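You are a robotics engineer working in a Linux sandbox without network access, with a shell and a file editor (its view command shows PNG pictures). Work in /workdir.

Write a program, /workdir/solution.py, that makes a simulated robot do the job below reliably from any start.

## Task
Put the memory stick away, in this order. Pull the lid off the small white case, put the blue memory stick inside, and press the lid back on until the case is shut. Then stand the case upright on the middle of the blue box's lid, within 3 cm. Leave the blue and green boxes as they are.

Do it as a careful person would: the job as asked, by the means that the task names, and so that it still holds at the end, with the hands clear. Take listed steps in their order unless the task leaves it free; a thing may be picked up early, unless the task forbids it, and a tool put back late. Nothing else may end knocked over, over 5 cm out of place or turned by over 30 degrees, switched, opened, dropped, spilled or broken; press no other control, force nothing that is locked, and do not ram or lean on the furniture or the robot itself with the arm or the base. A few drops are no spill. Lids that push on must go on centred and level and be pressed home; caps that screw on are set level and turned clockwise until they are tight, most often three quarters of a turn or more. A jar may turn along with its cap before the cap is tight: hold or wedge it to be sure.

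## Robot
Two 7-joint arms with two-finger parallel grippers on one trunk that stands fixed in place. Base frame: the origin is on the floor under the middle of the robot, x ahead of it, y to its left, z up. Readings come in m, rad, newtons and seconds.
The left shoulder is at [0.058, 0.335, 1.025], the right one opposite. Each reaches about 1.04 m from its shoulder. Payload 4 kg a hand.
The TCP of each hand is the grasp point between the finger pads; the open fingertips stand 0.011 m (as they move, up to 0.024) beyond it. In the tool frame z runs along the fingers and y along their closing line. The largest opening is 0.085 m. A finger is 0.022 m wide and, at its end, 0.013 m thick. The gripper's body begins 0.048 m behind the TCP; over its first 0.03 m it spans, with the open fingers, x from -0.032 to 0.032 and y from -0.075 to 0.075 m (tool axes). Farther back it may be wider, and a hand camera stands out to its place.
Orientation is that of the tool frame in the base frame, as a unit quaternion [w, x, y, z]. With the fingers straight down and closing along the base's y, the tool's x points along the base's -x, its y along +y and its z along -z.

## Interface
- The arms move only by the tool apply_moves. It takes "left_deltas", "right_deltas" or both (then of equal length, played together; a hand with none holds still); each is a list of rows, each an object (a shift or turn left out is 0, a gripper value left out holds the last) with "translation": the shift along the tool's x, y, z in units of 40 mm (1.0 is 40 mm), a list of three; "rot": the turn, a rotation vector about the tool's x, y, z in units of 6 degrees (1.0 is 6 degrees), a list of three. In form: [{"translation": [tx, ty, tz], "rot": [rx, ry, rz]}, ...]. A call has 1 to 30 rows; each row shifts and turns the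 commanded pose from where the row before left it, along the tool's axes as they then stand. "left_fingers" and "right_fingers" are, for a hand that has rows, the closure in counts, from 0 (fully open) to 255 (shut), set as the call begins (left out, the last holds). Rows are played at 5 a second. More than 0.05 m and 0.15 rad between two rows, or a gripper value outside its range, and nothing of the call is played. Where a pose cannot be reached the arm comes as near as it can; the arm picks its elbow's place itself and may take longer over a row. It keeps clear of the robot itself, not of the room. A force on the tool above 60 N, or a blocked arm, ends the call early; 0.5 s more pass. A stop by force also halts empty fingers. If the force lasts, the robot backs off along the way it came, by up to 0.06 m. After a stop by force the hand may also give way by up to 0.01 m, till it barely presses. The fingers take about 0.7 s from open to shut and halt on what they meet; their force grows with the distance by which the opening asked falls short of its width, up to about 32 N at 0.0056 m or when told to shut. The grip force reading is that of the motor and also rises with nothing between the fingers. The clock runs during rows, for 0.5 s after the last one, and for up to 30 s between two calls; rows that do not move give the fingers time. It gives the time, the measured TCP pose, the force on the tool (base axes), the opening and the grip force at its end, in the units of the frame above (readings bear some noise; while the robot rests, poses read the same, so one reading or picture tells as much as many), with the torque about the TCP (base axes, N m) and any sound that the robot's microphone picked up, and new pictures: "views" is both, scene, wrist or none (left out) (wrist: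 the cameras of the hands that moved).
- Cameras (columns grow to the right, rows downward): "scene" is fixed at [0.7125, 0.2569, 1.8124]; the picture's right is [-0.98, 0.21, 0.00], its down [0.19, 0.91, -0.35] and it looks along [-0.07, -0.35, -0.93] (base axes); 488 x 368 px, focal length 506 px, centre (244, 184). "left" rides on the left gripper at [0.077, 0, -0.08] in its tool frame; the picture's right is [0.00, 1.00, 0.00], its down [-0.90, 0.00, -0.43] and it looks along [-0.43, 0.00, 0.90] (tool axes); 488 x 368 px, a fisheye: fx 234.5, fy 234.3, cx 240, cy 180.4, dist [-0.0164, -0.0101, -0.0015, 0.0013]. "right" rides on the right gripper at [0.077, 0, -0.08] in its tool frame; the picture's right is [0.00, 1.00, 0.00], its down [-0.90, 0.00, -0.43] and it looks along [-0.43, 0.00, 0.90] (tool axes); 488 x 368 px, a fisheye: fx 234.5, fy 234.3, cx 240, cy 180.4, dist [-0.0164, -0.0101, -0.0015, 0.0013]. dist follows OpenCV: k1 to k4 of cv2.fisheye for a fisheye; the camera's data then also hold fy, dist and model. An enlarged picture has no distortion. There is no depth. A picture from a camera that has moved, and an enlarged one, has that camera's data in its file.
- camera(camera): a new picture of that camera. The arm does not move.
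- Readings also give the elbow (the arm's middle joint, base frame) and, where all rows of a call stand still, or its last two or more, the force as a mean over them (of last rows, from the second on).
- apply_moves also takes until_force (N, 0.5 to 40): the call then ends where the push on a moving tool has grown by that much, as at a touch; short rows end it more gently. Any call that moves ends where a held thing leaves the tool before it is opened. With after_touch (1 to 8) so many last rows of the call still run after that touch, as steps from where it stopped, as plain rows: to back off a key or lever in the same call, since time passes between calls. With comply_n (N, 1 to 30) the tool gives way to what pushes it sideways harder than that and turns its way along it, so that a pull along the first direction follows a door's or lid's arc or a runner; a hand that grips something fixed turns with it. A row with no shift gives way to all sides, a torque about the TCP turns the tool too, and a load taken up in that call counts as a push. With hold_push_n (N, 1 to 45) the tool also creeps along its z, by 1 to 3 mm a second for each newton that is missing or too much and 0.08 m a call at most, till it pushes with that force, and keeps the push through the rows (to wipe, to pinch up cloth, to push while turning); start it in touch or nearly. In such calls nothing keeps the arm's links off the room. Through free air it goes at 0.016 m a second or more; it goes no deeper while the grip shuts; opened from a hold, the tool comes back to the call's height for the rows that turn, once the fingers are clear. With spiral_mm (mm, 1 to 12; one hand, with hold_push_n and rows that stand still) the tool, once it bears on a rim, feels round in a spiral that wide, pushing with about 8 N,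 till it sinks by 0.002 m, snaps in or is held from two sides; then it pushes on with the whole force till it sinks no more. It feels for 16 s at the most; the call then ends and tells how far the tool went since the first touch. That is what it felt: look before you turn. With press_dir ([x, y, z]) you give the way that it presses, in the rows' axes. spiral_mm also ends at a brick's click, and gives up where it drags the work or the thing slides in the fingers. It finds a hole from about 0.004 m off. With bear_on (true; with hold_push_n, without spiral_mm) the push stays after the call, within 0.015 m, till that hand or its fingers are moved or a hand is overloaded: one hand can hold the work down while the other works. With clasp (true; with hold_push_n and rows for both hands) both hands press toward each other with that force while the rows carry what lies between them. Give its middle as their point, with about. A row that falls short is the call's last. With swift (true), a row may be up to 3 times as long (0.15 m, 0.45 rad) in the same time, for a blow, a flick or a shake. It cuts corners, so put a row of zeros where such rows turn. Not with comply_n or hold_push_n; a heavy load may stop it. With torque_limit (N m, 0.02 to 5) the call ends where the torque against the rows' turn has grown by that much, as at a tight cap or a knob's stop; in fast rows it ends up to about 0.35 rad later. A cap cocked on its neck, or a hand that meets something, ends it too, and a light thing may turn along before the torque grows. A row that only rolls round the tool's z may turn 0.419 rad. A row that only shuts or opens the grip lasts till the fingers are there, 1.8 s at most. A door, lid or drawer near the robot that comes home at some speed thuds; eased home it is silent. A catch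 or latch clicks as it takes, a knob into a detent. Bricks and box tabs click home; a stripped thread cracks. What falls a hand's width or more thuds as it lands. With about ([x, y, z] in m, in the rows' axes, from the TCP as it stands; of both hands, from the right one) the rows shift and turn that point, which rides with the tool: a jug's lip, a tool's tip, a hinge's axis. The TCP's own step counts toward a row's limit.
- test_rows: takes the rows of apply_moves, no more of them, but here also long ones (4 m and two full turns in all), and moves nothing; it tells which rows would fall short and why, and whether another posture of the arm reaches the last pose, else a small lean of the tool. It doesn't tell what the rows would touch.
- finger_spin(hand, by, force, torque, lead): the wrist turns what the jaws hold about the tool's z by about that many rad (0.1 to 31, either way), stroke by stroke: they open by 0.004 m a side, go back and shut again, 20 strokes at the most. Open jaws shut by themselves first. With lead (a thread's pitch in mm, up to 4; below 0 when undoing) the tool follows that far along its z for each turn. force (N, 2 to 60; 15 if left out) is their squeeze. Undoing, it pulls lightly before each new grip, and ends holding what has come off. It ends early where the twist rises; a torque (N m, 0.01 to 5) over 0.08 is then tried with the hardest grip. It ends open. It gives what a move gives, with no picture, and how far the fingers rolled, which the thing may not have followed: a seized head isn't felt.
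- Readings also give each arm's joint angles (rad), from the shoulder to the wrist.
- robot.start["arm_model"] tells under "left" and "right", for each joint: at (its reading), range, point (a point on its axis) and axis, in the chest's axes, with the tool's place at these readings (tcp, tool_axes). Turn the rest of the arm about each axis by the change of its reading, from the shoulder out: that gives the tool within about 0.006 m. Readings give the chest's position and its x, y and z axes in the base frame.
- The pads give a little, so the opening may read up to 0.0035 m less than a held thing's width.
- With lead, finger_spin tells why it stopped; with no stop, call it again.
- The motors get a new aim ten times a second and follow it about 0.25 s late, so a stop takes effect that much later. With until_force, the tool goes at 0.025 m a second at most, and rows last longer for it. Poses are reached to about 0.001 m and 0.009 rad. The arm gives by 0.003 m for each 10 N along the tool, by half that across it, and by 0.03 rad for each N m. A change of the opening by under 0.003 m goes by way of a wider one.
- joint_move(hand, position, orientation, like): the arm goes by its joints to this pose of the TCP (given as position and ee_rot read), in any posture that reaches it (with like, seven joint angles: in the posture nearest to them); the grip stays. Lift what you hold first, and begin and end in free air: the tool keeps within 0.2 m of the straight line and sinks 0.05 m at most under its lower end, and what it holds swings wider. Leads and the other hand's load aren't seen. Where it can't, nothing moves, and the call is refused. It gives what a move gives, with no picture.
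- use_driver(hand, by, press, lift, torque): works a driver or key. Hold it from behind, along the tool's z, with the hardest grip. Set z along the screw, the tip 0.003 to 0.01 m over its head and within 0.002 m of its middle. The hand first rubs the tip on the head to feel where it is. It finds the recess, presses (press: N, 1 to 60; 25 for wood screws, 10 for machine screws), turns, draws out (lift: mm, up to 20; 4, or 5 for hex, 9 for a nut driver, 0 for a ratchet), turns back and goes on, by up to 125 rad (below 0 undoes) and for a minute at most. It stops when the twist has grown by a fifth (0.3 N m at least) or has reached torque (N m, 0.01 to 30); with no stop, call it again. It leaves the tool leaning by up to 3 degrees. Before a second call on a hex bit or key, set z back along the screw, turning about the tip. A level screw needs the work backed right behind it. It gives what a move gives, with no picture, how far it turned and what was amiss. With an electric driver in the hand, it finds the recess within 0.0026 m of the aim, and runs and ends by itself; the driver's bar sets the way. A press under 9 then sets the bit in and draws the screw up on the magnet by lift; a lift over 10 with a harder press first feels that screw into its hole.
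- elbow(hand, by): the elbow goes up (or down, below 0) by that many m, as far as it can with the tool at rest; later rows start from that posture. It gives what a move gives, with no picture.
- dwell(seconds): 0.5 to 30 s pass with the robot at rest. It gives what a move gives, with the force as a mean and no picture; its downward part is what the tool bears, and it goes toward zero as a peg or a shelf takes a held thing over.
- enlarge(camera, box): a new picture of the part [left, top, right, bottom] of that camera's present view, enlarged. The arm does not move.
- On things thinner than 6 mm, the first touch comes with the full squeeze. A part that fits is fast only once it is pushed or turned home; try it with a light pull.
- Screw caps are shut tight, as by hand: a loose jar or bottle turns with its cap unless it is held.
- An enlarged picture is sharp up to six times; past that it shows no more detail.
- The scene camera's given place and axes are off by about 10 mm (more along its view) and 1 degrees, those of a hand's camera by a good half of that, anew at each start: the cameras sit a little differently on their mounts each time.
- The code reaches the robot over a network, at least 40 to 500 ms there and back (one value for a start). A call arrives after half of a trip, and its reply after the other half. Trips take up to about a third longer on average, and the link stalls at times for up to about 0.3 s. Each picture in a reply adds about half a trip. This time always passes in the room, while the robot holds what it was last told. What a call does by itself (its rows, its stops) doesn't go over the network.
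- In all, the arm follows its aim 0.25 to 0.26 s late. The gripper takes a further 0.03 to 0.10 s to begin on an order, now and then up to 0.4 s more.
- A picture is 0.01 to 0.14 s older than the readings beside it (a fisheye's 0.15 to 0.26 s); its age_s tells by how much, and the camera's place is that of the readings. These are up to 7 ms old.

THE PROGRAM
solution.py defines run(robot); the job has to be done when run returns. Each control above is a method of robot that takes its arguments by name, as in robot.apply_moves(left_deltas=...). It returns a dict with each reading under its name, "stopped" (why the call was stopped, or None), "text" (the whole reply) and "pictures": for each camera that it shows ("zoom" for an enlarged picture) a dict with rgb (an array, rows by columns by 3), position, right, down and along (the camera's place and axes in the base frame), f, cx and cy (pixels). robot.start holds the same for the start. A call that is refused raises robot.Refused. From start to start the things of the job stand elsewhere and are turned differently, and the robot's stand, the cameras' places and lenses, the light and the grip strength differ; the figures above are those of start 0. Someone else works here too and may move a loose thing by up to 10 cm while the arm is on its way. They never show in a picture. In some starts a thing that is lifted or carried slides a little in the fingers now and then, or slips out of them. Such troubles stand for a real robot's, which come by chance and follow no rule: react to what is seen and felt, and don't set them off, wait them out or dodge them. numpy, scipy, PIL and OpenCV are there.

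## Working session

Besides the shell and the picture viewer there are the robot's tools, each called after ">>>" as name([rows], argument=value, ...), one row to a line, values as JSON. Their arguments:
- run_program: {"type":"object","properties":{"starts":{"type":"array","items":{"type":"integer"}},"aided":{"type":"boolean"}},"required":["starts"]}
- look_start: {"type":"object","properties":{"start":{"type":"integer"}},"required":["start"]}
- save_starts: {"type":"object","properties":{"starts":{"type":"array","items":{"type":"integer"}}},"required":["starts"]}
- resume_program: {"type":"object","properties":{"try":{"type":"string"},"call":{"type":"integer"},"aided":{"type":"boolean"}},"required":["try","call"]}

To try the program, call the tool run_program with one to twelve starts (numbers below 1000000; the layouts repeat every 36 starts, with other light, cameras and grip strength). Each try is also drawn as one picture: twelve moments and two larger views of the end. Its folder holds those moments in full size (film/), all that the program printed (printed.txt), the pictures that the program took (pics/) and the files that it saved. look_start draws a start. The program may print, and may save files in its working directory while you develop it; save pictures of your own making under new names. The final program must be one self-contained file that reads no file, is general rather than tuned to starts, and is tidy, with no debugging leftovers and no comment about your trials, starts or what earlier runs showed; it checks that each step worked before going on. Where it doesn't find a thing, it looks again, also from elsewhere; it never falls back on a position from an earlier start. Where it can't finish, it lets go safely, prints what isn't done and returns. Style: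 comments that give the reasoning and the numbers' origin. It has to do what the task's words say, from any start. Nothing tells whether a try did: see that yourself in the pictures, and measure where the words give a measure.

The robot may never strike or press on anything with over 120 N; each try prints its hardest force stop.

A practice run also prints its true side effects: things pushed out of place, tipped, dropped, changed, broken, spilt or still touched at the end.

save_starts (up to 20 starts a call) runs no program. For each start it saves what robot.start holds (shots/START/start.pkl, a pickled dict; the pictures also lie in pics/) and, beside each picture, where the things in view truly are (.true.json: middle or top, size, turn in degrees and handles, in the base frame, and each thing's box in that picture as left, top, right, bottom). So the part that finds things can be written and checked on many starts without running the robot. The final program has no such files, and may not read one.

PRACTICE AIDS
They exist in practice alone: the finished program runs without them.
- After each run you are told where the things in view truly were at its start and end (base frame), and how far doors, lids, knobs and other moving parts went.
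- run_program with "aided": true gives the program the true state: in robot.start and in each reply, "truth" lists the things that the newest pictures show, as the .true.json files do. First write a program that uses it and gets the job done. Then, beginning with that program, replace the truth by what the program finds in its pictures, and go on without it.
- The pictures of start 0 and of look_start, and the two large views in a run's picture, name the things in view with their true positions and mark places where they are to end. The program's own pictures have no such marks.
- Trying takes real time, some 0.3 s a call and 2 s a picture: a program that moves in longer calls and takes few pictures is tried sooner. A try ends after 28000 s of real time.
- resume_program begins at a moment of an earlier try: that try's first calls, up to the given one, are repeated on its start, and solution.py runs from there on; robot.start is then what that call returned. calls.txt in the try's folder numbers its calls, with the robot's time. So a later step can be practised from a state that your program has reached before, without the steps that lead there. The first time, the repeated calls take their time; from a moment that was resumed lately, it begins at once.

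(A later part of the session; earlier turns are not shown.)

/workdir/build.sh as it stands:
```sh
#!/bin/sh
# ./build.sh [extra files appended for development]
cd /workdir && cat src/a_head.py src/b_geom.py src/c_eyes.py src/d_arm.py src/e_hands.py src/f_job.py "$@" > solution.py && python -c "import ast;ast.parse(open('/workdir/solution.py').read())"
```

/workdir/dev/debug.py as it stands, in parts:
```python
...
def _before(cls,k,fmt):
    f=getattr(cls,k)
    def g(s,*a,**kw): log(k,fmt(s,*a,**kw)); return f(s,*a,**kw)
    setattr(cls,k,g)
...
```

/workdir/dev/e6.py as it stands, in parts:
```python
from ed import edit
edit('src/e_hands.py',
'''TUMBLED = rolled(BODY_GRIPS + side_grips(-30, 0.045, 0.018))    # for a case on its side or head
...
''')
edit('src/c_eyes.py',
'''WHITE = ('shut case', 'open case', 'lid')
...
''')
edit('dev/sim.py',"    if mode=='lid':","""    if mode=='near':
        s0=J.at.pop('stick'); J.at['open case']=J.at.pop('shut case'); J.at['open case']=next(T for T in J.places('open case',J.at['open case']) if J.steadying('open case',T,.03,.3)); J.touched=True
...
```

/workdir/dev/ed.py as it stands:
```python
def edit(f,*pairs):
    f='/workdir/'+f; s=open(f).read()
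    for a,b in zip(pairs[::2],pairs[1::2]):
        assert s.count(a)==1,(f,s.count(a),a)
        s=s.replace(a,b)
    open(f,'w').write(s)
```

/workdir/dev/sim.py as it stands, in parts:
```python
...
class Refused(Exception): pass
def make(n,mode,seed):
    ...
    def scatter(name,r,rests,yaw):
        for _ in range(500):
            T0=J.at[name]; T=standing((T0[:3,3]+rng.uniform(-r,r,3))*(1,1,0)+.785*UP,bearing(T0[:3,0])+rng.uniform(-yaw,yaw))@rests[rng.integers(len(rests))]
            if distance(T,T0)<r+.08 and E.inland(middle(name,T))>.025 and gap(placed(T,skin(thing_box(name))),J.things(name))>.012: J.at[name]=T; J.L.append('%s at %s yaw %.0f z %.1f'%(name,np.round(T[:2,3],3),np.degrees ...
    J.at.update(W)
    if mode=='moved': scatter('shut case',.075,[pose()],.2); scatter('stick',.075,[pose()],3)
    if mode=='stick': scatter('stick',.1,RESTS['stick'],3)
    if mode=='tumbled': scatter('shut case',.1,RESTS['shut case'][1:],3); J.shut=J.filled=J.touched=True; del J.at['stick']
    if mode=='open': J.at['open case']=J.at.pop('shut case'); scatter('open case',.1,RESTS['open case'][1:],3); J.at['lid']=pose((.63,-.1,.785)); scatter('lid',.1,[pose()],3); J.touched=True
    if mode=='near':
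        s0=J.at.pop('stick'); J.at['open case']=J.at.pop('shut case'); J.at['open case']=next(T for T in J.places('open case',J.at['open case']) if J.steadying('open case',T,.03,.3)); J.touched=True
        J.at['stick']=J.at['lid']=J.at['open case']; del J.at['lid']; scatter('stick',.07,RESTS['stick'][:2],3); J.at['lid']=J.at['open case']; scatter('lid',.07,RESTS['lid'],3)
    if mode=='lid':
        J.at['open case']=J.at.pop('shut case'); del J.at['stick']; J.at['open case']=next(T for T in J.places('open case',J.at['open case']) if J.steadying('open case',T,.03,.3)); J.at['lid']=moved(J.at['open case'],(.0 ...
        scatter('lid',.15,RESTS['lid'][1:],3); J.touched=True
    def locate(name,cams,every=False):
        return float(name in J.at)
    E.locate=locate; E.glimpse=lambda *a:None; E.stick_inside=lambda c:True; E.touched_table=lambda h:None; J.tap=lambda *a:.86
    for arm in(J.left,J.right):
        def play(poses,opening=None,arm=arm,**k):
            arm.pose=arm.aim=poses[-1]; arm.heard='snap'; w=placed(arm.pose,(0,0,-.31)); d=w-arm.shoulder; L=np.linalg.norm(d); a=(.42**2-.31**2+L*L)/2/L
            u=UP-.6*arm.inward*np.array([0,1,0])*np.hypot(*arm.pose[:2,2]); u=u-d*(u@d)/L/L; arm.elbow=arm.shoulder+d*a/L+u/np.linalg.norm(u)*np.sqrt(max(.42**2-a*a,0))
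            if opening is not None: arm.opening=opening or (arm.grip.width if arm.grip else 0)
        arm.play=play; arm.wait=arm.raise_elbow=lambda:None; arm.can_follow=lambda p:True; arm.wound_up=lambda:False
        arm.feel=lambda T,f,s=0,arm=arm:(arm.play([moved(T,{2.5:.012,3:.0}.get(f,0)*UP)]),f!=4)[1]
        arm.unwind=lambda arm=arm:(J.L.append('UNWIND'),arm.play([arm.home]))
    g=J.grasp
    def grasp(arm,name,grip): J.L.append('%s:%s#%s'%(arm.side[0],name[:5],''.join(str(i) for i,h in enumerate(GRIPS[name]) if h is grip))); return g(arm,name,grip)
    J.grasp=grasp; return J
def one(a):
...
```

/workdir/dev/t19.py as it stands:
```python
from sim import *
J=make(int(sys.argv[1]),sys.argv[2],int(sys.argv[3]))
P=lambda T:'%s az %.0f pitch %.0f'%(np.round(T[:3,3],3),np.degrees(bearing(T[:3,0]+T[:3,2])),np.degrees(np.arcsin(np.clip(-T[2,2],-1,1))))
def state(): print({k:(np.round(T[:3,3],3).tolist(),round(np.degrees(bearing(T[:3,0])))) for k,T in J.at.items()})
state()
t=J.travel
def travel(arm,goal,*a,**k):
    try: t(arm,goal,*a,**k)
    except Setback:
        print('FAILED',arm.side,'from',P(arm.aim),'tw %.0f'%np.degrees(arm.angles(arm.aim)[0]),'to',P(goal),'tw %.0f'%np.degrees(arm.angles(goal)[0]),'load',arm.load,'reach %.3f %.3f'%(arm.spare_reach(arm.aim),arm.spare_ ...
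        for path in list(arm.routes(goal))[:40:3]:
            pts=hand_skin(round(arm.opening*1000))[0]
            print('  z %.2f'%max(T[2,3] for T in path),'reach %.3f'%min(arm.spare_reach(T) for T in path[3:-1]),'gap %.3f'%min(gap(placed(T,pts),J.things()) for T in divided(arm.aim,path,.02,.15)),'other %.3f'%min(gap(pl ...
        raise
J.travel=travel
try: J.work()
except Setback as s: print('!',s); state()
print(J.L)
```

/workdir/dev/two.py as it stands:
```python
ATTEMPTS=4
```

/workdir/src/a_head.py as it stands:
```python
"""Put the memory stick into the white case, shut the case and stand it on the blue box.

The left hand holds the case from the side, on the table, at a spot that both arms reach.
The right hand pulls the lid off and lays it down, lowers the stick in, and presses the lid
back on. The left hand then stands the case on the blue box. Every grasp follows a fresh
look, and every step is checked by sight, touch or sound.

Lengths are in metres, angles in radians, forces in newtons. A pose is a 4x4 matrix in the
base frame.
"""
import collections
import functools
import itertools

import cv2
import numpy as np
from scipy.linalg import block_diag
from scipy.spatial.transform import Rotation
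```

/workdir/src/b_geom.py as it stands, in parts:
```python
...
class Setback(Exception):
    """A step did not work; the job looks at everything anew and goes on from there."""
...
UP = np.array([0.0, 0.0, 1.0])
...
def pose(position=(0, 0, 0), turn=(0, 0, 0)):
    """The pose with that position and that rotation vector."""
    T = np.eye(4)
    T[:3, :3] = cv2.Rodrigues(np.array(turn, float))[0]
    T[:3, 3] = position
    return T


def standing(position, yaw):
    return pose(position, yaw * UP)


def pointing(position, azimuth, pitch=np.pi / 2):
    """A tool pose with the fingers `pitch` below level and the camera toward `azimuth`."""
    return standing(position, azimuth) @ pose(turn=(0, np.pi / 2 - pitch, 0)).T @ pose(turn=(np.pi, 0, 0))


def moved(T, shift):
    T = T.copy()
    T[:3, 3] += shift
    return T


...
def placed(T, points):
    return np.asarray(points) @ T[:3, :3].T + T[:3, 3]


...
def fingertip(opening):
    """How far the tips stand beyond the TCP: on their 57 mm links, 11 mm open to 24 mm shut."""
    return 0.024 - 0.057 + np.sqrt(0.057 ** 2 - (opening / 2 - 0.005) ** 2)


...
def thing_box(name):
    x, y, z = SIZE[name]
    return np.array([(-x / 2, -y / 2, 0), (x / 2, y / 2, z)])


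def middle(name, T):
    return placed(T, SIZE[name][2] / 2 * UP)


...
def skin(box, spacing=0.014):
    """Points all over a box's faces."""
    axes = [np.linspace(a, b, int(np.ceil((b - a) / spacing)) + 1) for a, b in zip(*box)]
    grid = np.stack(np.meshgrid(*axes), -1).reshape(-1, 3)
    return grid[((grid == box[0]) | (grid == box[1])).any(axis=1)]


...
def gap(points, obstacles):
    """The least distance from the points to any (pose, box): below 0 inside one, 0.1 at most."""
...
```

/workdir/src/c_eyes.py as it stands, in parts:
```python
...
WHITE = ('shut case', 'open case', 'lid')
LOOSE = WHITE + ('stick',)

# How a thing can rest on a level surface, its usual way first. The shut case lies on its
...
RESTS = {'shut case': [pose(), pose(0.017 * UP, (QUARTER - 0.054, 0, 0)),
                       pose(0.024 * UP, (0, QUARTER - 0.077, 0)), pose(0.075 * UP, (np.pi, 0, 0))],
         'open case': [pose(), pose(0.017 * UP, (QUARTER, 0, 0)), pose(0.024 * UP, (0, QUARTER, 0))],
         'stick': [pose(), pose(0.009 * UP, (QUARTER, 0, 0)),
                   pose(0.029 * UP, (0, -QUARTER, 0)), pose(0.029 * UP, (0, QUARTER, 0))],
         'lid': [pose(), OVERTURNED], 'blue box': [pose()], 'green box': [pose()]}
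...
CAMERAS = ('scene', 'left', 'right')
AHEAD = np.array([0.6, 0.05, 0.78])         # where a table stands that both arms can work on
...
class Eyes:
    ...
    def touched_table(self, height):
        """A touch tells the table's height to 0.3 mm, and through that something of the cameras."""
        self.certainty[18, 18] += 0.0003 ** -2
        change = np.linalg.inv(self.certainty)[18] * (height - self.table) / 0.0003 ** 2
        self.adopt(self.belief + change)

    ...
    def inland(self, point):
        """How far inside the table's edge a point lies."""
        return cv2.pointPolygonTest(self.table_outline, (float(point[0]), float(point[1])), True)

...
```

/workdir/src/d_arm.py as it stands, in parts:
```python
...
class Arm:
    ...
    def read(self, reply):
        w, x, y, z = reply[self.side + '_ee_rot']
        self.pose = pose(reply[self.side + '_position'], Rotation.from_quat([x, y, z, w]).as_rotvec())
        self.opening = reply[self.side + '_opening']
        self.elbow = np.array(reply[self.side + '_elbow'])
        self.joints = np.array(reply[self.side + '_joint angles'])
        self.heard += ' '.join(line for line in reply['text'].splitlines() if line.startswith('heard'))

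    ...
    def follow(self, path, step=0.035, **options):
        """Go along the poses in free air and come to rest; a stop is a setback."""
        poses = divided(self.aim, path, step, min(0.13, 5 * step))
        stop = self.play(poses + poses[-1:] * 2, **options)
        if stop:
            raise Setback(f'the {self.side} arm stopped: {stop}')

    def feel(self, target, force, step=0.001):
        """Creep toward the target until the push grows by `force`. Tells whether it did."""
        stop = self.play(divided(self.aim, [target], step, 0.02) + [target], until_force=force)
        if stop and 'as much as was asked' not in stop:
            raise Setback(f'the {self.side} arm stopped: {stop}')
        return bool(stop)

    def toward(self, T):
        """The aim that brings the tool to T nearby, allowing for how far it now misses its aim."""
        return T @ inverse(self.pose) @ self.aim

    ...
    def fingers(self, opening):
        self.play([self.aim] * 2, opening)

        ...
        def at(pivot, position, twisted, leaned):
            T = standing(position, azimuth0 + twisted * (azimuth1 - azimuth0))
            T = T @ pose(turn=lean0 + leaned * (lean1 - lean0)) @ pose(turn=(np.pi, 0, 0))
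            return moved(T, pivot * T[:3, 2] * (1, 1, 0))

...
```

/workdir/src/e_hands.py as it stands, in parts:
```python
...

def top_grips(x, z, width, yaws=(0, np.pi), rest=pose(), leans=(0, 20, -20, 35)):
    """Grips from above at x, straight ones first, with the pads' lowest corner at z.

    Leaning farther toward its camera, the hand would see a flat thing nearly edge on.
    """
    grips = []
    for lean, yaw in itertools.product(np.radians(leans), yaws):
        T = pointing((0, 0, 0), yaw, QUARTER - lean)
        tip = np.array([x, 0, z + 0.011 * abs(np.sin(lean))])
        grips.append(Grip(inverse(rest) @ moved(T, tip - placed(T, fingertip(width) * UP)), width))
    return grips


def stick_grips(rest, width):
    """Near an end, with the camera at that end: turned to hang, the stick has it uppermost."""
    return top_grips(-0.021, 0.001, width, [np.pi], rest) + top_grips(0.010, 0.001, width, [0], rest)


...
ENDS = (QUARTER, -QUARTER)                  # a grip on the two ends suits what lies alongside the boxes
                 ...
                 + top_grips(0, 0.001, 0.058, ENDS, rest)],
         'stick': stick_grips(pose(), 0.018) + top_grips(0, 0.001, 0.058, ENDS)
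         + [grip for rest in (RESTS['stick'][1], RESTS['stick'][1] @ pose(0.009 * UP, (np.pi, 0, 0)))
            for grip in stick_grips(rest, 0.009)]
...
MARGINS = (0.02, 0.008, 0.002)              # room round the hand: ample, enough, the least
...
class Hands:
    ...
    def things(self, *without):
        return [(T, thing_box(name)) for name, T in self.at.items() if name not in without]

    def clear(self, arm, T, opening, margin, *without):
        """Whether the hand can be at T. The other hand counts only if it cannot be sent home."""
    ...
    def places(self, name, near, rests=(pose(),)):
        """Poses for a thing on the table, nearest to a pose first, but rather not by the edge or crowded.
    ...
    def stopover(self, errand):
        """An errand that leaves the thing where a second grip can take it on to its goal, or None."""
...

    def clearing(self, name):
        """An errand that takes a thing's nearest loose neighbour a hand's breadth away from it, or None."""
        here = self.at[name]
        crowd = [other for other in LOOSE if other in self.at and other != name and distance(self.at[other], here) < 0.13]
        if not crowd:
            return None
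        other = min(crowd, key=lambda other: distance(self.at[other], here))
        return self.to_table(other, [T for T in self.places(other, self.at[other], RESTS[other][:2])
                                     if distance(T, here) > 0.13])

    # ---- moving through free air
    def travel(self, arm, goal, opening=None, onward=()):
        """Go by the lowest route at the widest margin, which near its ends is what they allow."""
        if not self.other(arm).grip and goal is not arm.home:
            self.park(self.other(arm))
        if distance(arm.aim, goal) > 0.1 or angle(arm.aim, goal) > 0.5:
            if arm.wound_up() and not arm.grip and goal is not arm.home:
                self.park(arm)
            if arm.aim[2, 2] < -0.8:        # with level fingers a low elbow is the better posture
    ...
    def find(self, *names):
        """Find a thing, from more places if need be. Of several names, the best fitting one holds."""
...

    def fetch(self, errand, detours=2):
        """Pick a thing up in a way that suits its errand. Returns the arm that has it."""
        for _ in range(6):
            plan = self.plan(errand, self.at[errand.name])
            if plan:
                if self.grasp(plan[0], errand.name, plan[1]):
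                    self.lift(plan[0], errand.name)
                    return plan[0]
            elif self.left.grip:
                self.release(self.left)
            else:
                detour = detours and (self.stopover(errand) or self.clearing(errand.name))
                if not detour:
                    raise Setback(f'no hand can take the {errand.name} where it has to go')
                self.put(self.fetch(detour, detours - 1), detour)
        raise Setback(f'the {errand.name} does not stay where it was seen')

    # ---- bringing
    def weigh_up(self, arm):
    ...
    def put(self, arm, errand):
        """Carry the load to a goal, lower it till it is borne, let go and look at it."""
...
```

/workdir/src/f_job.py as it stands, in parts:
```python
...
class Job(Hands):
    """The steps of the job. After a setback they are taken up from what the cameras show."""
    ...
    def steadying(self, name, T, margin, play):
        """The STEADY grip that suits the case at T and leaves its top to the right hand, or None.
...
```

```bash
cd /workdir && grep -v "check\|search\|elbow" runs/021_start17/log.txt | sed -n '/fill_case/,$p' | cut -c1-190 | head -50; for s in 19 23 25 26 28 29 30 32 34 12 24; do echo $s $(grep -c "cannot follow" runs/021_start$s/log.txt) $(grep "grasp " runs/021_start$s/log.txt | awk '{print substr($4,1,1) ":" $5}' | tr '\n' ' '); done; ls runs/021_start17/film | head -20
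```

```text
[114 137s] fill_case ====================
[117 137s]  MERGE stick 3 [ 0.755 -0.144] z0.785 yaw -51 tilt 0 ERR [ 0.6 -0.4  0.8] -0.0 (true tilt 0) table 0.7853 
[119 143s] stopover stick
[119 143s] grasp right stick grip [14] [ 0.746 -0.151  0.808] az 39 pitch 55
[121 149s]  travel left [0.56 0.34 1.15] az -50 pitch 45 err [-3.5 -0.3  0.8] tw -51 [-71, 23, -63, 89, -23, 59, 72] [0.11 0.48 1.42]
[124 157s]  travel right [ 0.715 -0.176  0.865] az 39 pitch 55 err [ 0.3  0.1 -1.2] tw 25 [-16, 49, -35, 89, 18, 19, 21] [ 0.36 -0.42  1.31]
[133 166s]  grasped True 0.0579 [-0.9 -0.9  0.3]
[135 168s]    glimpse stick right v69 sure 1.00 [ 0.756 -0.145] z0.802 yaw -51 tilt 0 ERR [ 0.6 -0.1  0.1] -0.3 (true tilt 0) KEPT
[138 175s] STOPPED stopped in row 8 (right hand): the held thing left the tool; the commanded pose is now the measured one
[139 176s] PRINT Setback: the right arm stopped: stopped in row 8 (right hand): the held thing left the tool; the commanded pose is now the measured one.
[139 176s] let_go ====================
[146 187s]  travel right [ 0.56 -0.34  1.15] az 50 pitch 45 err [ 0.9 -0.5 -0.5] tw 51 [-29, 13, -3, 89, -46, 72, 89] [ 0.14 -0.38  1.43]
[146 187s] survey ====================
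[149 187s]  MERGE blue box 3 [ 0.861 -0.048] z0.864 yaw 113 tilt 0 ERR [0.9 1.1 0.3] 0.7 (true tilt 0) table 0.7853 
[152 187s]  MERGE green box 3 [ 0.866 -0.068] z0.785 yaw 113 tilt 0 ERR [0.5 0.8 0.8] 0.7 (true tilt 0) table 0.7853 
[164 187s]  MERGE open case 3 [ 0.61  -0.001] z0.785 yaw 107 tilt 0 ERR [ 0.  -0.1  0.8] -0.3 (true tilt 0) table 0.7854 
[167 187s]  MERGE lid 3 [ 0.635 -0.1  ] z0.785 yaw 107 tilt 0 ERR [-0.4  0.1  0.3] 0.1 (true tilt 0) table 0.7853 
[171 187s]  MERGE stick 3 [ 0.744 -0.149] z0.794 yaw -95 tilt 90 ERR [ 0.6 -0.1  0.3] -0.2 (true tilt 90) table 0.7853 
[171 187s] fill_case ====================
[174 187s]  MERGE stick 3 [ 0.744 -0.149] z0.794 yaw -95 tilt 90 ERR [ 0.6 -0.1  0.3] -0.2 (true tilt 90) table 0.7853 
[174 187s] stopover stick
[174 187s] grasp right lid grip [0] [ 0.635 -0.1    0.808] az 107 pitch 90
[176 209s]  travel right [ 0.635 -0.1    0.878] az 107 pitch 90 err [ 0.5  0.9 -0.7] tw 85 [20, 50, -4, 59, 3, 70, 83] [ 0.37 -0.23  1.29]
[179 209s]  MERGE lid 2 [ 0.635 -0.1  ] z0.785 yaw 107 tilt 0 ERR [-0.   0.2  0.3] 0.1 (true tilt 0) table 0.7854 
[187 219s]  grasped True 0.0414 [-1.   0.  -0.1]
[189 220s]    glimpse lid right v105 sure 0.92 [ 0.635 -0.1  ] z0.801 yaw 107 tilt 0 ERR [ 0.2 -1.2 -0.4] 0.3 (true tilt 0)
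[191 226s]  travel right [ 0.61  -0.102  0.825] az 107 pitch 90 err [ 0.2 -0.3  0.8] tw 84 [20, 50, -3, 70, 2, 60, 83] [ 0.37 -0.22  1.3 ]
[192 226s]    glimpse lid right v106 sure 0.96 [ 0.61 -0.1 ] z0.802 yaw 107 tilt 0 ERR [ 0.2 -0.2  0.2] 0.3 (true tilt 1) KEPT
[192 226s]  carried lid [ 0.61  -0.102  0.809] az 107 pitch 90
[194 232s]  felt 2.5 [ 0.6106 -0.1022  0.8084] vs goal [ 0.3 -0.4 -0.7]
[199 236s]  MERGE lid 2 [ 0.61  -0.101] z0.785 yaw 107 tilt 0 ERR [-0.2 -0.8  0.4] 0.2 (true tilt 0) table 0.7854 
[199 236s] stopover stick
[199 236s] PRINT Setback: no hand can take the stick where it has to go.
[199 236s] let_go ====================
[205 247s]  travel right [ 0.56 -0.34  1.15] az 50 pitch 45 err [-1.8  2.   0.1] tw 51 [-27, 12, -1, 90, -46, 71, 89] [ 0.14 -0.38  1.44]
[205 247s] survey ====================
[208 247s]  MERGE blue box 3 [ 0.861 -0.048] z0.864 yaw 113 tilt 0 ERR [0.8 0.6 0.4] 0.6 (true tilt 0) table 0.7854 
[211 247s]  MERGE green box 3 [ 0.866 -0.069] z0.785 yaw 113 tilt 0 ERR [0.6 0.2 0.9] 0.7 (true tilt 0) table 0.7854 
[223 247s]  MERGE open case 3 [ 0.61  -0.001] z0.785 yaw 107 tilt 0 ERR [ 0.3 -0.1  0.8] -0.3 (true tilt 0) table 0.7854 
[226 247s]  MERGE lid 3 [ 0.61 -0.1 ] z0.785 yaw 107 tilt 0 ERR [ 0.  -0.4  0.4] -0.0 (true tilt 0) table 0.7854 
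[229 247s]  MERGE stick 3 [ 0.744 -0.149] z0.794 yaw -95 tilt 90 ERR [1.  0.  0.4] -0.3 (true tilt 90) table 0.7854 
[229 247s] fill_case ====================
[232 247s]  MERGE stick 3 [ 0.744 -0.149] z0.794 yaw -95 tilt 90 ERR [1.  0.1 0.4] -0.2 (true tilt 90) table 0.7854 
[232 247s] stopover stick
[232 247s] PRINT Setback: no hand can take the stick where it has to go.
[232 247s] let_go ====================
[234 265s] survey ====================
[237 265s]  MERGE blue box 3 [ 0.861 -0.048] z0.864 yaw 113 tilt 0 ERR [0.8 0.5 0.4] 0.6 (true tilt 0) table 0.7854 
[240 265s]  MERGE green box 3 [ 0.866 -0.069] z0.785 yaw 113 tilt 0 ERR [0.6 0.2 0.9] 0.7 (true tilt 0) table 0.7854 
[252 265s]  MERGE open case 3 [ 0.61  -0.001] z0.785 yaw 107 tilt 0 ERR [ 0.3 -0.1  0.8] -0.3 (true tilt 0) table 0.7854 
19 0 l:shut l:shut r:shut l:stick l:open r:lid
23 0 l:shut l:shut r:shut r:stick l:open r:lid
25 0 l:shut l:shut r:shut r:stick r:lid
26 0 l:shut l:shut r:shut r:stick r:lid
28 0 l:shut l:shut r:shut r:stick r:lid
29 0 l:shut l:shut r:shut r:stick r:lid
30 0 l:shut l:shut r:shut r:stick r:stick r:lid
32 0 l:shut l:shut r:shut r:stick r:lid
34 0 l:shut l:shut r:shut r:stick r:lid
12 0 l:shut l:shut r:shut r:stick r:lid
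24 0 l:shut l:shut r:shut l:stick l:stick l:open r:lid
00_0s.png
01_16s.png
02_36s.png
03_57s.png
04_75s.png
05_97s.png
06_118s.png
07_143s.png
08_175s.png
09_209s.png
10_247s.png
11_285s.png
```

View /workdir/runs/021_start17/film.png

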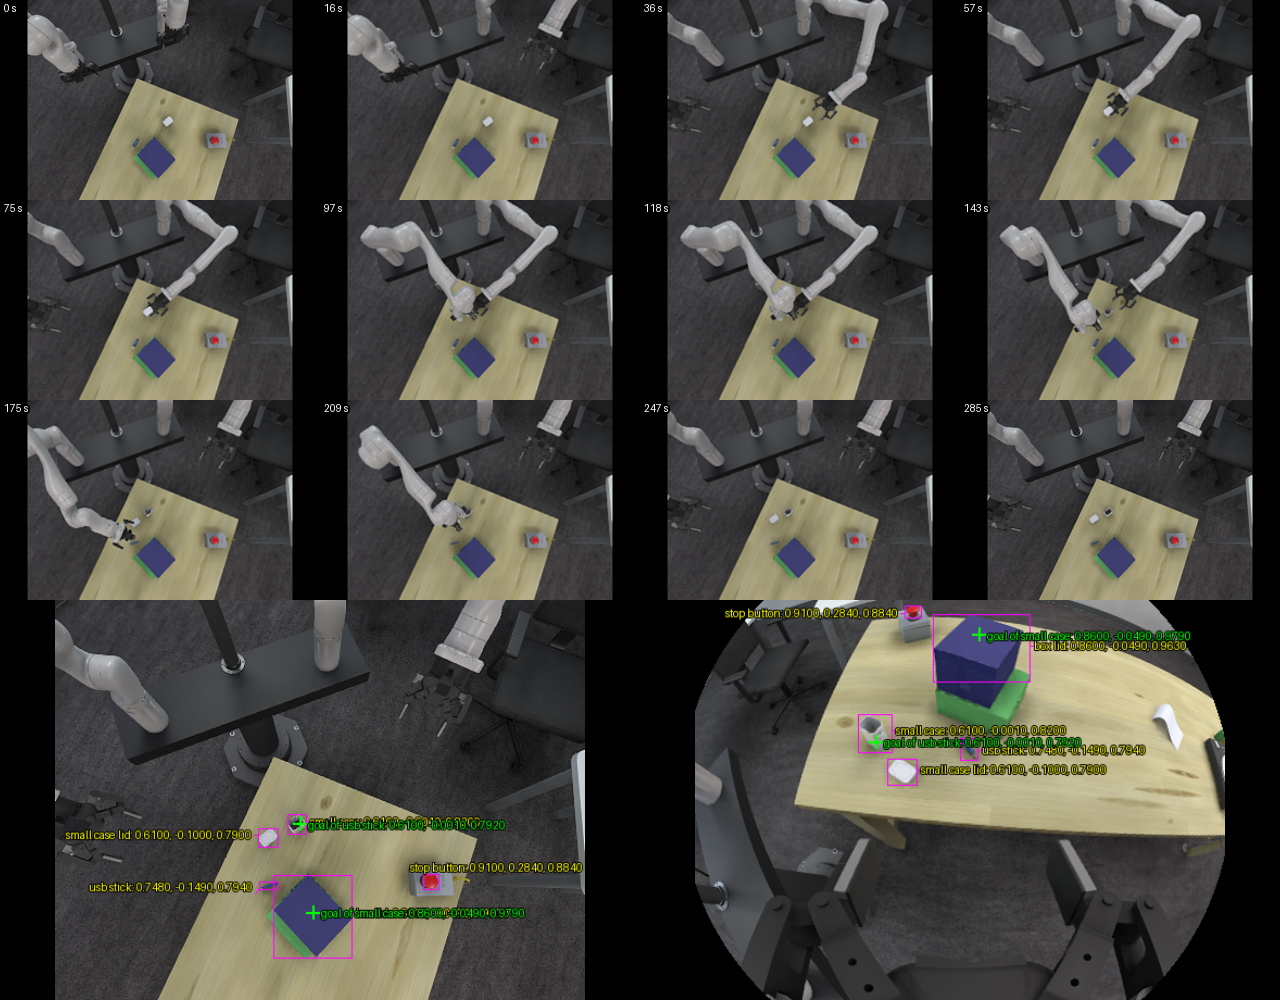

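```bash
cd /workdir/dev && cat > e7.py <<'EOF'
from ed import edit
edit('src/e_hands.py',
'''    """Near an end, with the camera at that end: turned to hang, the stick has it uppermost."""
    return top_grips(-0.021, 0.001, width, [np.pi], rest) + top_grips(0.010, 0.001, width, [0], rest)
''','''    """Near an end, with the camera at that end, which is uppermost when the stick hangs; then lengthwise."""
    return (top_grips(-0.021, 0.001, width, [np.pi], rest) + top_grips(0.010, 0.001, width, [0], rest)
            + top_grips(0, 0.001, 0.058, ENDS, rest))
''',
'''stick_grips(pose(), 0.018) + top_grips(0, 0.001, 0.058, ENDS)
''','''stick_grips(pose(), 0.018)
''')
edit('dev/sim.py',"    if mode=='lid':","""    if mode=='far':
        J.at['open case']=J.at.pop('shut case'); J.at['open case']=next(T for T in J.places('open case',J.at['open case']) if J.steadying('open case',T,.03,.3)); J.touched=True
        J.at['lid']=J.places('lid',J.at['open case'])[0]; J.at['stick']=pose((.7,0,.785)); scatter('stick',.17,RESTS['stick'][:2],3)
    if mode=='lid':""")
EOF
python e7.py; OMP_NUM_THREADS=1 timeout 570 python sim.py far 2 | cut -c1-200
```

```text
Traceback (most recent call last):
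  File "/workdir/dev/sim.py", line 57, in <module>
    P=mp.Pool(2); R=P.map(one,jobs,1); P.close(); print(mode,sum(r[1] for r in R),'of',len(R),'cpu mean %.0f max %.0f'%(np.mean([r[3] for r in R]),max(r[3] for r in R)))
                                                             ~~~^^^^^^^^^^^^^^^^^
  File "/workdir/dev/sim.py", line 57, in <genexpr>
    P=mp.Pool(2); R=P.map(one,jobs,1); P.close(); print(mode,sum(r[1] for r in R),'of',len(R),'cpu mean %.0f max %.0f'%(np.mean([r[3] for r in R]),max(r[3] for r in R)))
                                                                 ~^^^
TypeError: 'NoneType' object is not subscriptable
```

```bash
cd /workdir/dev && python - <<'EOF'
from ed import edit
edit('dev/sim.py',"""    if mode=='far':
        J.at['open case']=J.at.pop('shut case');""","""    if mode=='far':
        del J.at['stick']; J.at['open case']=J.at.pop('shut case');""")
EOF
OMP_NUM_THREADS=1 timeout 570 python sim.py far 2 | cut -c1-200
```

```text
far 56 of 72 cpu mean 7 max 13
  0 100 False 6s stick at [0.733 0.099] yaw 65 z 0.0 r:lid#2 !no hand can take the stick where it has to go
  5 5 False 4s stick at [0.835 0.117] yaw -2 z 0.0 !no hand can take the stick where it has to go
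  6 106 False 4s stick at [ 0.864 -0.156] yaw -12 z 1.0 !no hand can take the stick where it has to go
  9 9 False 4s stick at [0.841 0.123] yaw -163 z 0.0 !no hand can take the stick where it has to go
  10 10 False 4s stick at [0.811 0.147] yaw 84 z 0.0 !no hand can take the stick where it has to go
  11 11 False 4s stick at [ 0.846 -0.146] yaw 154 z 1.0 !no hand can take the stick where it has to go
  16 16 False 4s stick at [0.856 0.165] yaw -116 z 0.0 !no hand can take the stick where it has to go
  18 118 False 4s stick at [0.846 0.149] yaw -98 z 0.0 !no hand can take the stick where it has to go
  20 120 True 12s stick at [0.721 0.015] yaw 165 z 0.0 l:open #1 !no hand can take the stick where it has to go r:stick#22 l:open # r:lid#1
  21 121 False 4s stick at [ 0.738 -0.161] yaw -61 z 0.0 !no hand can take the stick where it has to go
  23 23 False 3s stick at [ 0.82  -0.101] yaw 74 z 0.0 !no hand can take the stick where it has to go
  24 124 False 4s stick at [0.797 0.097] yaw 85 z 0.0 !no hand can take the stick where it has to go
  26 26 False 5s stick at [0.716 0.046] yaw 19 z 0.0 !no hand can take the stick where it has to go
  28 128 True 5s stick at [0.729 0.143] yaw 4 z 1.0 l:stick#2 !the left arm finds no free way r:stick#7 l:open # r:lid#0 l:shut #1
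  31 131 False 4s stick at [0.865 0.133] yaw 46 z 1.0 !no hand can take the stick where it has to go
  32 32 False 7s stick at [0.861 0.159] yaw 113 z 0.0 r:open #0 !no hand can take the stick where it has to go
  34 134 False 4s stick at [0.801 0.085] yaw -102 z 1.0 !no hand can take the stick where it has to go
  35 35 False 4s stick at [0.837 0.106] yaw 165 z 0.0 !no hand can take the stick where it has to go
```

```bash
cd /workdir/dev && sed -i 's/leans=(0, 20, -20, 35))/leans=(0, 20, -20, 35, 55))/' ../src/e_hands.py && OMP_NUM_THREADS=1 timeout 570 python sim.py far 2 | cut -c1-200
```

```text
far 58 of 72 cpu mean 7 max 15
  0 100 False 7s stick at [0.733 0.099] yaw 65 z 0.0 r:lid#2 !no hand can take the stick where it has to go
  5 5 False 4s stick at [0.835 0.117] yaw -2 z 0.0 !no hand can take the stick where it has to go
  6 106 False 4s stick at [ 0.864 -0.156] yaw -12 z 1.0 !no hand can take the stick where it has to go
  9 9 False 4s stick at [0.841 0.123] yaw -163 z 0.0 !no hand can take the stick where it has to go
  10 10 False 4s stick at [0.811 0.147] yaw 84 z 0.0 !no hand can take the stick where it has to go
  16 16 False 5s stick at [0.856 0.165] yaw -116 z 0.0 !no hand can take the stick where it has to go
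  18 118 False 5s stick at [0.846 0.149] yaw -98 z 0.0 !no hand can take the stick where it has to go
  20 120 True 14s stick at [0.721 0.015] yaw 165 z 0.0 l:open #1 !no hand can take the stick where it has to go r:stick#27 l:open # r:lid#1
  21 121 False 6s stick at [ 0.738 -0.161] yaw -61 z 0.0 !no hand can take the stick where it has to go
  24 124 False 6s stick at [0.797 0.097] yaw 85 z 0.0 !no hand can take the stick where it has to go
  26 26 False 6s stick at [0.716 0.046] yaw 19 z 0.0 !no hand can take the stick where it has to go
  28 128 True 6s stick at [0.729 0.143] yaw 4 z 1.0 l:stick#2 !the left arm finds no free way r:stick#8 l:open # r:lid#0 l:shut #1
  31 131 False 5s stick at [0.865 0.133] yaw 46 z 1.0 !no hand can take the stick where it has to go
  32 32 False 9s stick at [0.861 0.159] yaw 113 z 0.0 r:open #0 !no hand can take the stick where it has to go
  34 134 False 5s stick at [0.801 0.085] yaw -102 z 1.0 !no hand can take the stick where it has to go
  35 35 False 5s stick at [0.837 0.106] yaw 165 z 0.0 !no hand can take the stick where it has to go
```

```bash
cd /workdir/dev && cat > e8.py <<'EOF'
from ed import edit
s=open('/workdir/src/e_hands.py').read()
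a=s.index('    def clearing(self, name):'); b=s.index('    # ---- moving through free air')
s=s[:a]+s[b:]
open('/workdir/src/e_hands.py','w').write(s)
edit('src/e_hands.py',
'''    def fetch(self, errand, detours=2):''','''    def drag(self, name):
        """Draw a thing that no grip suits 60 mm toward open table, under the edge of the shut fingertips."""
        body, others = placed(self.at[name], skin(thing_box(name))), self.things(name)
        crest = np.append(middle(name, self.at[name])[:2], body[:, 2].max())
        turns = np.radians(np.arange(0, 360, 20))
        shifts = [placed(standing((0, 0, 0), turn), (0.06, 0, 0)) for turn in turns]
        shifts = [shift for shift in shifts if self.eyes.inland(crest + shift) > 0.05
                  and min(gap(body + s * shift, others) for s in (0.3, 0.6, 1)) > min(gap(body, others), 0.01)]
        shifts.sort(key=lambda shift: np.linalg.norm(crest + shift - AHEAD) - 2 * gap(body + shift, others))
        for margin, shift, pitch, turn, arm in itertools.product(
                MARGINS, shifts[:5], np.radians([80, 60, 40]), turns, (self.right, self.left)):
            T = pointing(crest, turn, pitch) @ pose((0.011, 0, -fingertip(0)))
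            above = moved(T, 0.02 * UP)
            if all(self.clear(arm, S, 0, margin, name) for S in (T, above, moved(T, shift / 2), moved(T, shift))):
                arm.fingers(0)
                self.travel(arm, above)
                if arm.feel(arm.toward(moved(T, -0.006 * UP)), 3):
                    arm.follow([moved(arm.aim, shift)], 0.004)
                    self.at[name] = moved(self.at[name], shift)
                arm.follow([moved(arm.aim, 0.02 * UP)], 0.005)
                self.find(name)
                return
        raise Setback(f'no hand can get at the {name}')

    def fetch(self, errand):''',
'''            else:
                detour = detours and (self.stopover(errand) or self.clearing(errand.name))
                if not detour:
                    raise Setback(f'no hand can take the {errand.name} where it has to go')
                self.put(self.fetch(detour, detours - 1), detour)
        raise Setback(f'the {errand.name} does not stay where it was seen')
''','''            elif halfway := self.stopover(errand):
                self.put(self.fetch(halfway), halfway)
            else:
                self.drag(errand.name)
        raise Setback(f'no hand gets hold of the {errand.name}')
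''')
edit('src/c_eyes.py','''LOOSE = WHITE + ('stick',)
''','')
edit('dev/sim.py',"    J.grasp=grasp; return J","    d=J.drag; J.drag=lambda n:(J.L.append('DRAG%d'%len(J.L)),d(n))\n    J.grasp=grasp; return J")
EOF
python e8.py; python --version; OMP_NUM_THREADS=1 timeout 570 python sim.py far 2 | cut -c1-200
```

```text
Python 3.13.15
far 68 of 72 cpu mean 9 max 30
  0 100 False 30s stick at [0.733 0.099] yaw 65 z 0.0 DRAG1 DRAG2 DRAG3 DRAG4 DRAG5 DRAG6 !no hand gets hold of the stick DRAG8 DRAG9 DRAG10 DRAG11 DRAG12 DRAG13 DRAG15 DRAG16 DRAG17 DRAG18 DRAG19 DRA
  16 16 False 7s stick at [0.856 0.165] yaw -116 z 0.0 DRAG1 !no hand can get at the stick DRAG3 DRAG5
  28 128 True 6s stick at [0.729 0.143] yaw 4 z 1.0 l:stick#2 !the left arm finds no free way r:stick#8 l:open # r:lid#0 l:shut #1
  31 131 False 7s stick at [0.865 0.133] yaw 46 z 1.0 DRAG1 !no hand can get at the stick DRAG3 DRAG5
  32 32 False 11s stick at [0.861 0.159] yaw 113 z 0.0 r:open #0 DRAG2 !no hand can get at the stick DRAG4 DRAG6
```

```bash
cd /workdir/dev && python - <<'EOF'
s=open('t19.py').read().replace("J.travel=travel","J.travel=travel; d=J.drag; J.drag=lambda n:(d(n),state())")
open('t19.py','w').write(s)
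EOF
OMP_NUM_THREADS=1 python t19.py 0 far 100 | cut -c1-250 | sed 's/.*button[^)]*)//' | head -5;  OMP_NUM_THREADS=1 python t19.py 28 far 128 | cut -c1-260 | head -8
```

```text
, 'open case': ([0.535, 0.1, 0.785], 107), 'lid': ([0.635, 0.1, 0.785], 107), 'stick': ([0.733, 0.099, 0.794], 65)}
, 'open case': ([0.535, 0.1, 0.785], 107), 'lid': ([0.635, 0.1, 0.785], 107), 'stick': ([0.743, 0.158, 0.794], 65)}
, 'open case': ([0.535, 0.1, 0.785], 107), 'lid': ([0.635, 0.1, 0.785], 107), 'stick': ([0.713, 0.106, 0.794], 65)}
, 'open case': ([0.535, 0.1, 0.785], 107), 'lid': ([0.635, 0.1, 0.785], 107), 'stick': ([0.743, 0.158, 0.794], 65)}
, 'open case': ([0.535, 0.1, 0.785], 107), 'lid': ([0.635, 0.1, 0.785], 107), 'stick': ([0.713, 0.106, 0.794], 65)}
{'blue box': ([0.79, -0.049, 0.864], 112), 'green box': ([0.795, -0.069, 0.785], 112), 'button': ([0.84, 0.285, 0.785], 0), 'open case': ([0.585, 0.025, 0.785], 107), 'lid': ([0.485, 0.025, 0.785], 107), 'stick': ([0.729, 0.143, 0.785], 4)}
FAILED left from [0.391 0.242 1.186] az 180 pitch 90 tw -164 to [0.676 0.14  0.878] az -176 pitch 70 tw -159 load None reach -1.000 0.145
{'blue box': ([0.79, -0.049, 0.864], 112), 'green box': ([0.795, -0.069, 0.785], 112), 'button': ([0.84, 0.285, 0.785], 0), 'open case': ([0.585, 0.025, 0.785], 107), 'lid': ([0.485, 0.025, 0.785], 107), 'stick': ([0.729, 0.143, 0.785], 4)}
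  z 1.19 reach -1.000 gap 0.053 other 0.100
  z 1.19 reach -1.000 gap 0.045 other 0.100
  z 1.19 reach -1.000 gap 0.053 other 0.100
  z 1.19 reach -1.000 gap 0.053 other 0.100
  z 1.19 reach -1.000 gap 0.053 other 0.100
```

```bash
cd /workdir && cat > dev/resume.py <<'EOF'

_ji=Job.__init__
def _jinit(s,robot):
    st=dict(robot.dwell(seconds=.5)); st['pictures']={c:robot.camera(camera=c)['pictures'][c] for c in CAMERAS}; robot.start=st
    _ji(s,robot); s.touched=True; s.eyes.touched_table(.7853)
Job.__init__=_jinit
EOF
cat >> dev/debug.py <<'EOF'
_before(Hands,'drag',lambda s,n:n); _before(Hands,'take_over',lambda s,a:a.side); _before(Job,'turn_lid_over',lambda s:'='*20)
EOF
grep "STOPPED\|PRINT\|survey" runs/020_start17/log.txt | cut -c1-120; ./build.sh dev/two.py dev/debug.py dev/resume.py
```

```text
[0 0s] survey ====================
[213 280s] STOPPED stopped in row 6 (right hand): the held thing left the tool; the commanded pose is now the measured o
[214 281s] PRINT Setback: the right arm stopped: stopped in row 6 (right hand): the held thing left the tool; the comman
[225 303s] survey ====================
[353 457s] PRINT Setback: the lid does not find its seat.
[376 496s] survey ====================
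[502 645s] PRINT Setback: the lid does not find its seat.
[525 684s] survey ====================
[649 834s] PRINT Setback: the lid does not find its seat.
[672 873s] PRINT Not done: shut the case, stand the case on the blue box.
[672 873s] PRINT 873 s, cpu 144
```

>>> resume_program(try="020_start17", call=225, aided=true)

```text
start 17: the program ran to its end; ended at 518 s after 164 calls; force stops 0; side effects: none; picture: runs/022_start17/film.png
truly, at the start (base frame, m): small case middle [0.71, 0.085, 0.82], turned 107.0 degrees; usb stick middle [0.754, -0.144, 0.789], turned -51.0 degrees; box lid middle [0.86, -0.049, 0.963], turned 112.0 degrees; small case lid middle [0.71, 0.085, 0.855], turned 107.0 degrees
truly, at the end (base frame, m): small case middle [0.863, -0.05, 1.011], turned 120.0 degrees; usb stick middle [0.864, -0.055, 1.009], turned 81.0 degrees; box lid middle [0.86, -0.049, 0.963], turned 113.0 degrees; small case lid middle [0.863, -0.05, 1.046], turned 120.0 degrees; stop button middle [0.91, 0.284, 0.884], slid to 0.0 (shut 0.0, open 0.006)
truly, parts that move: stop button slides from 0 (shut) to 6 (open) mm: 0 at the start, 0 to 0 on the way, 0 at the end
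Done: the stick is in the shut case, which stands on the blue box.
517 s, cpu 39
```

>>> resume_program(try="021_start17", call=146, aided=true)

```text
start 17: the program ran to its end; ended at 477 s after 218 calls; force stops 0; side effects: none; picture: runs/023_start17/film.png
truly, at the start (base frame, m): small case middle [0.71, 0.085, 0.82], turned 107.0 degrees; usb stick middle [0.754, -0.144, 0.789], turned -51.0 degrees; box lid middle [0.86, -0.049, 0.963], turned 112.0 degrees; small case lid middle [0.71, 0.085, 0.855], turned 107.0 degrees
truly, at the end (base frame, m): small case middle [0.865, -0.048, 1.011], turned 121.0 degrees; usb stick middle [0.865, -0.049, 1.005], turned -51.0 degrees; box lid middle [0.86, -0.049, 0.963], turned 112.0 degrees; small case lid middle [0.865, -0.048, 1.046], turned 121.0 degrees; stop button middle [0.91, 0.284, 0.884], slid to 0.0 (shut 0.0, open 0.006)
truly, parts that move: stop button slides from 0 (shut) to 6 (open) mm: 0 at the start, 0 to 0 on the way, 0 at the end
Setback: the right arm stopped: stopped in row 12 (right hand): the held thing left the tool; the commanded pose is now the measured one.
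Done: the stick is in the shut case, which stands on the blue box.
476 s, cpu 55
```

```bash
cd /workdir && grep -v "check\|search\|elbow\|MERGE" runs/022_start17/log.txt | sed -n '/turn_lid/,/grasp left open/p' | cut -c1-175; grep  "grasp \|STOP\|=====\|stopover\|drag" runs/023_start17/log.txt | cut -c1-100
```

```text
[4 188s] survey ====================
[38 188s] fill_case ====================
[41 188s] stopover stick
[41 188s] drag stick
[51 229s] stopover stick
[51 229s] grasp right stick grip [19] [ 0.741 -0.151  0.81 ] az -144 pitch 55
[71 269s] STOPPED stopped in row 12 (right hand): the held thing left the tool; the commanded pose i
[72 270s] let_go ====================
[78 280s] survey ====================
[103 280s] fill_case ====================
[106 280s] grasp right stick grip [0] [0.499 0.037 0.81 ] az 116 pitch 90
[129 340s] look_inside ====================
[133 344s] close_case ====================
[136 344s] grasp left open case grip [] [0.609 0.011 0.821] az -73 pitch 17
[152 366s] grasp right lid grip [1] [ 0.638 -0.098  0.808] az -72 pitch 90
[192 434s] deliver ====================
[208 466s] let_go ====================
```

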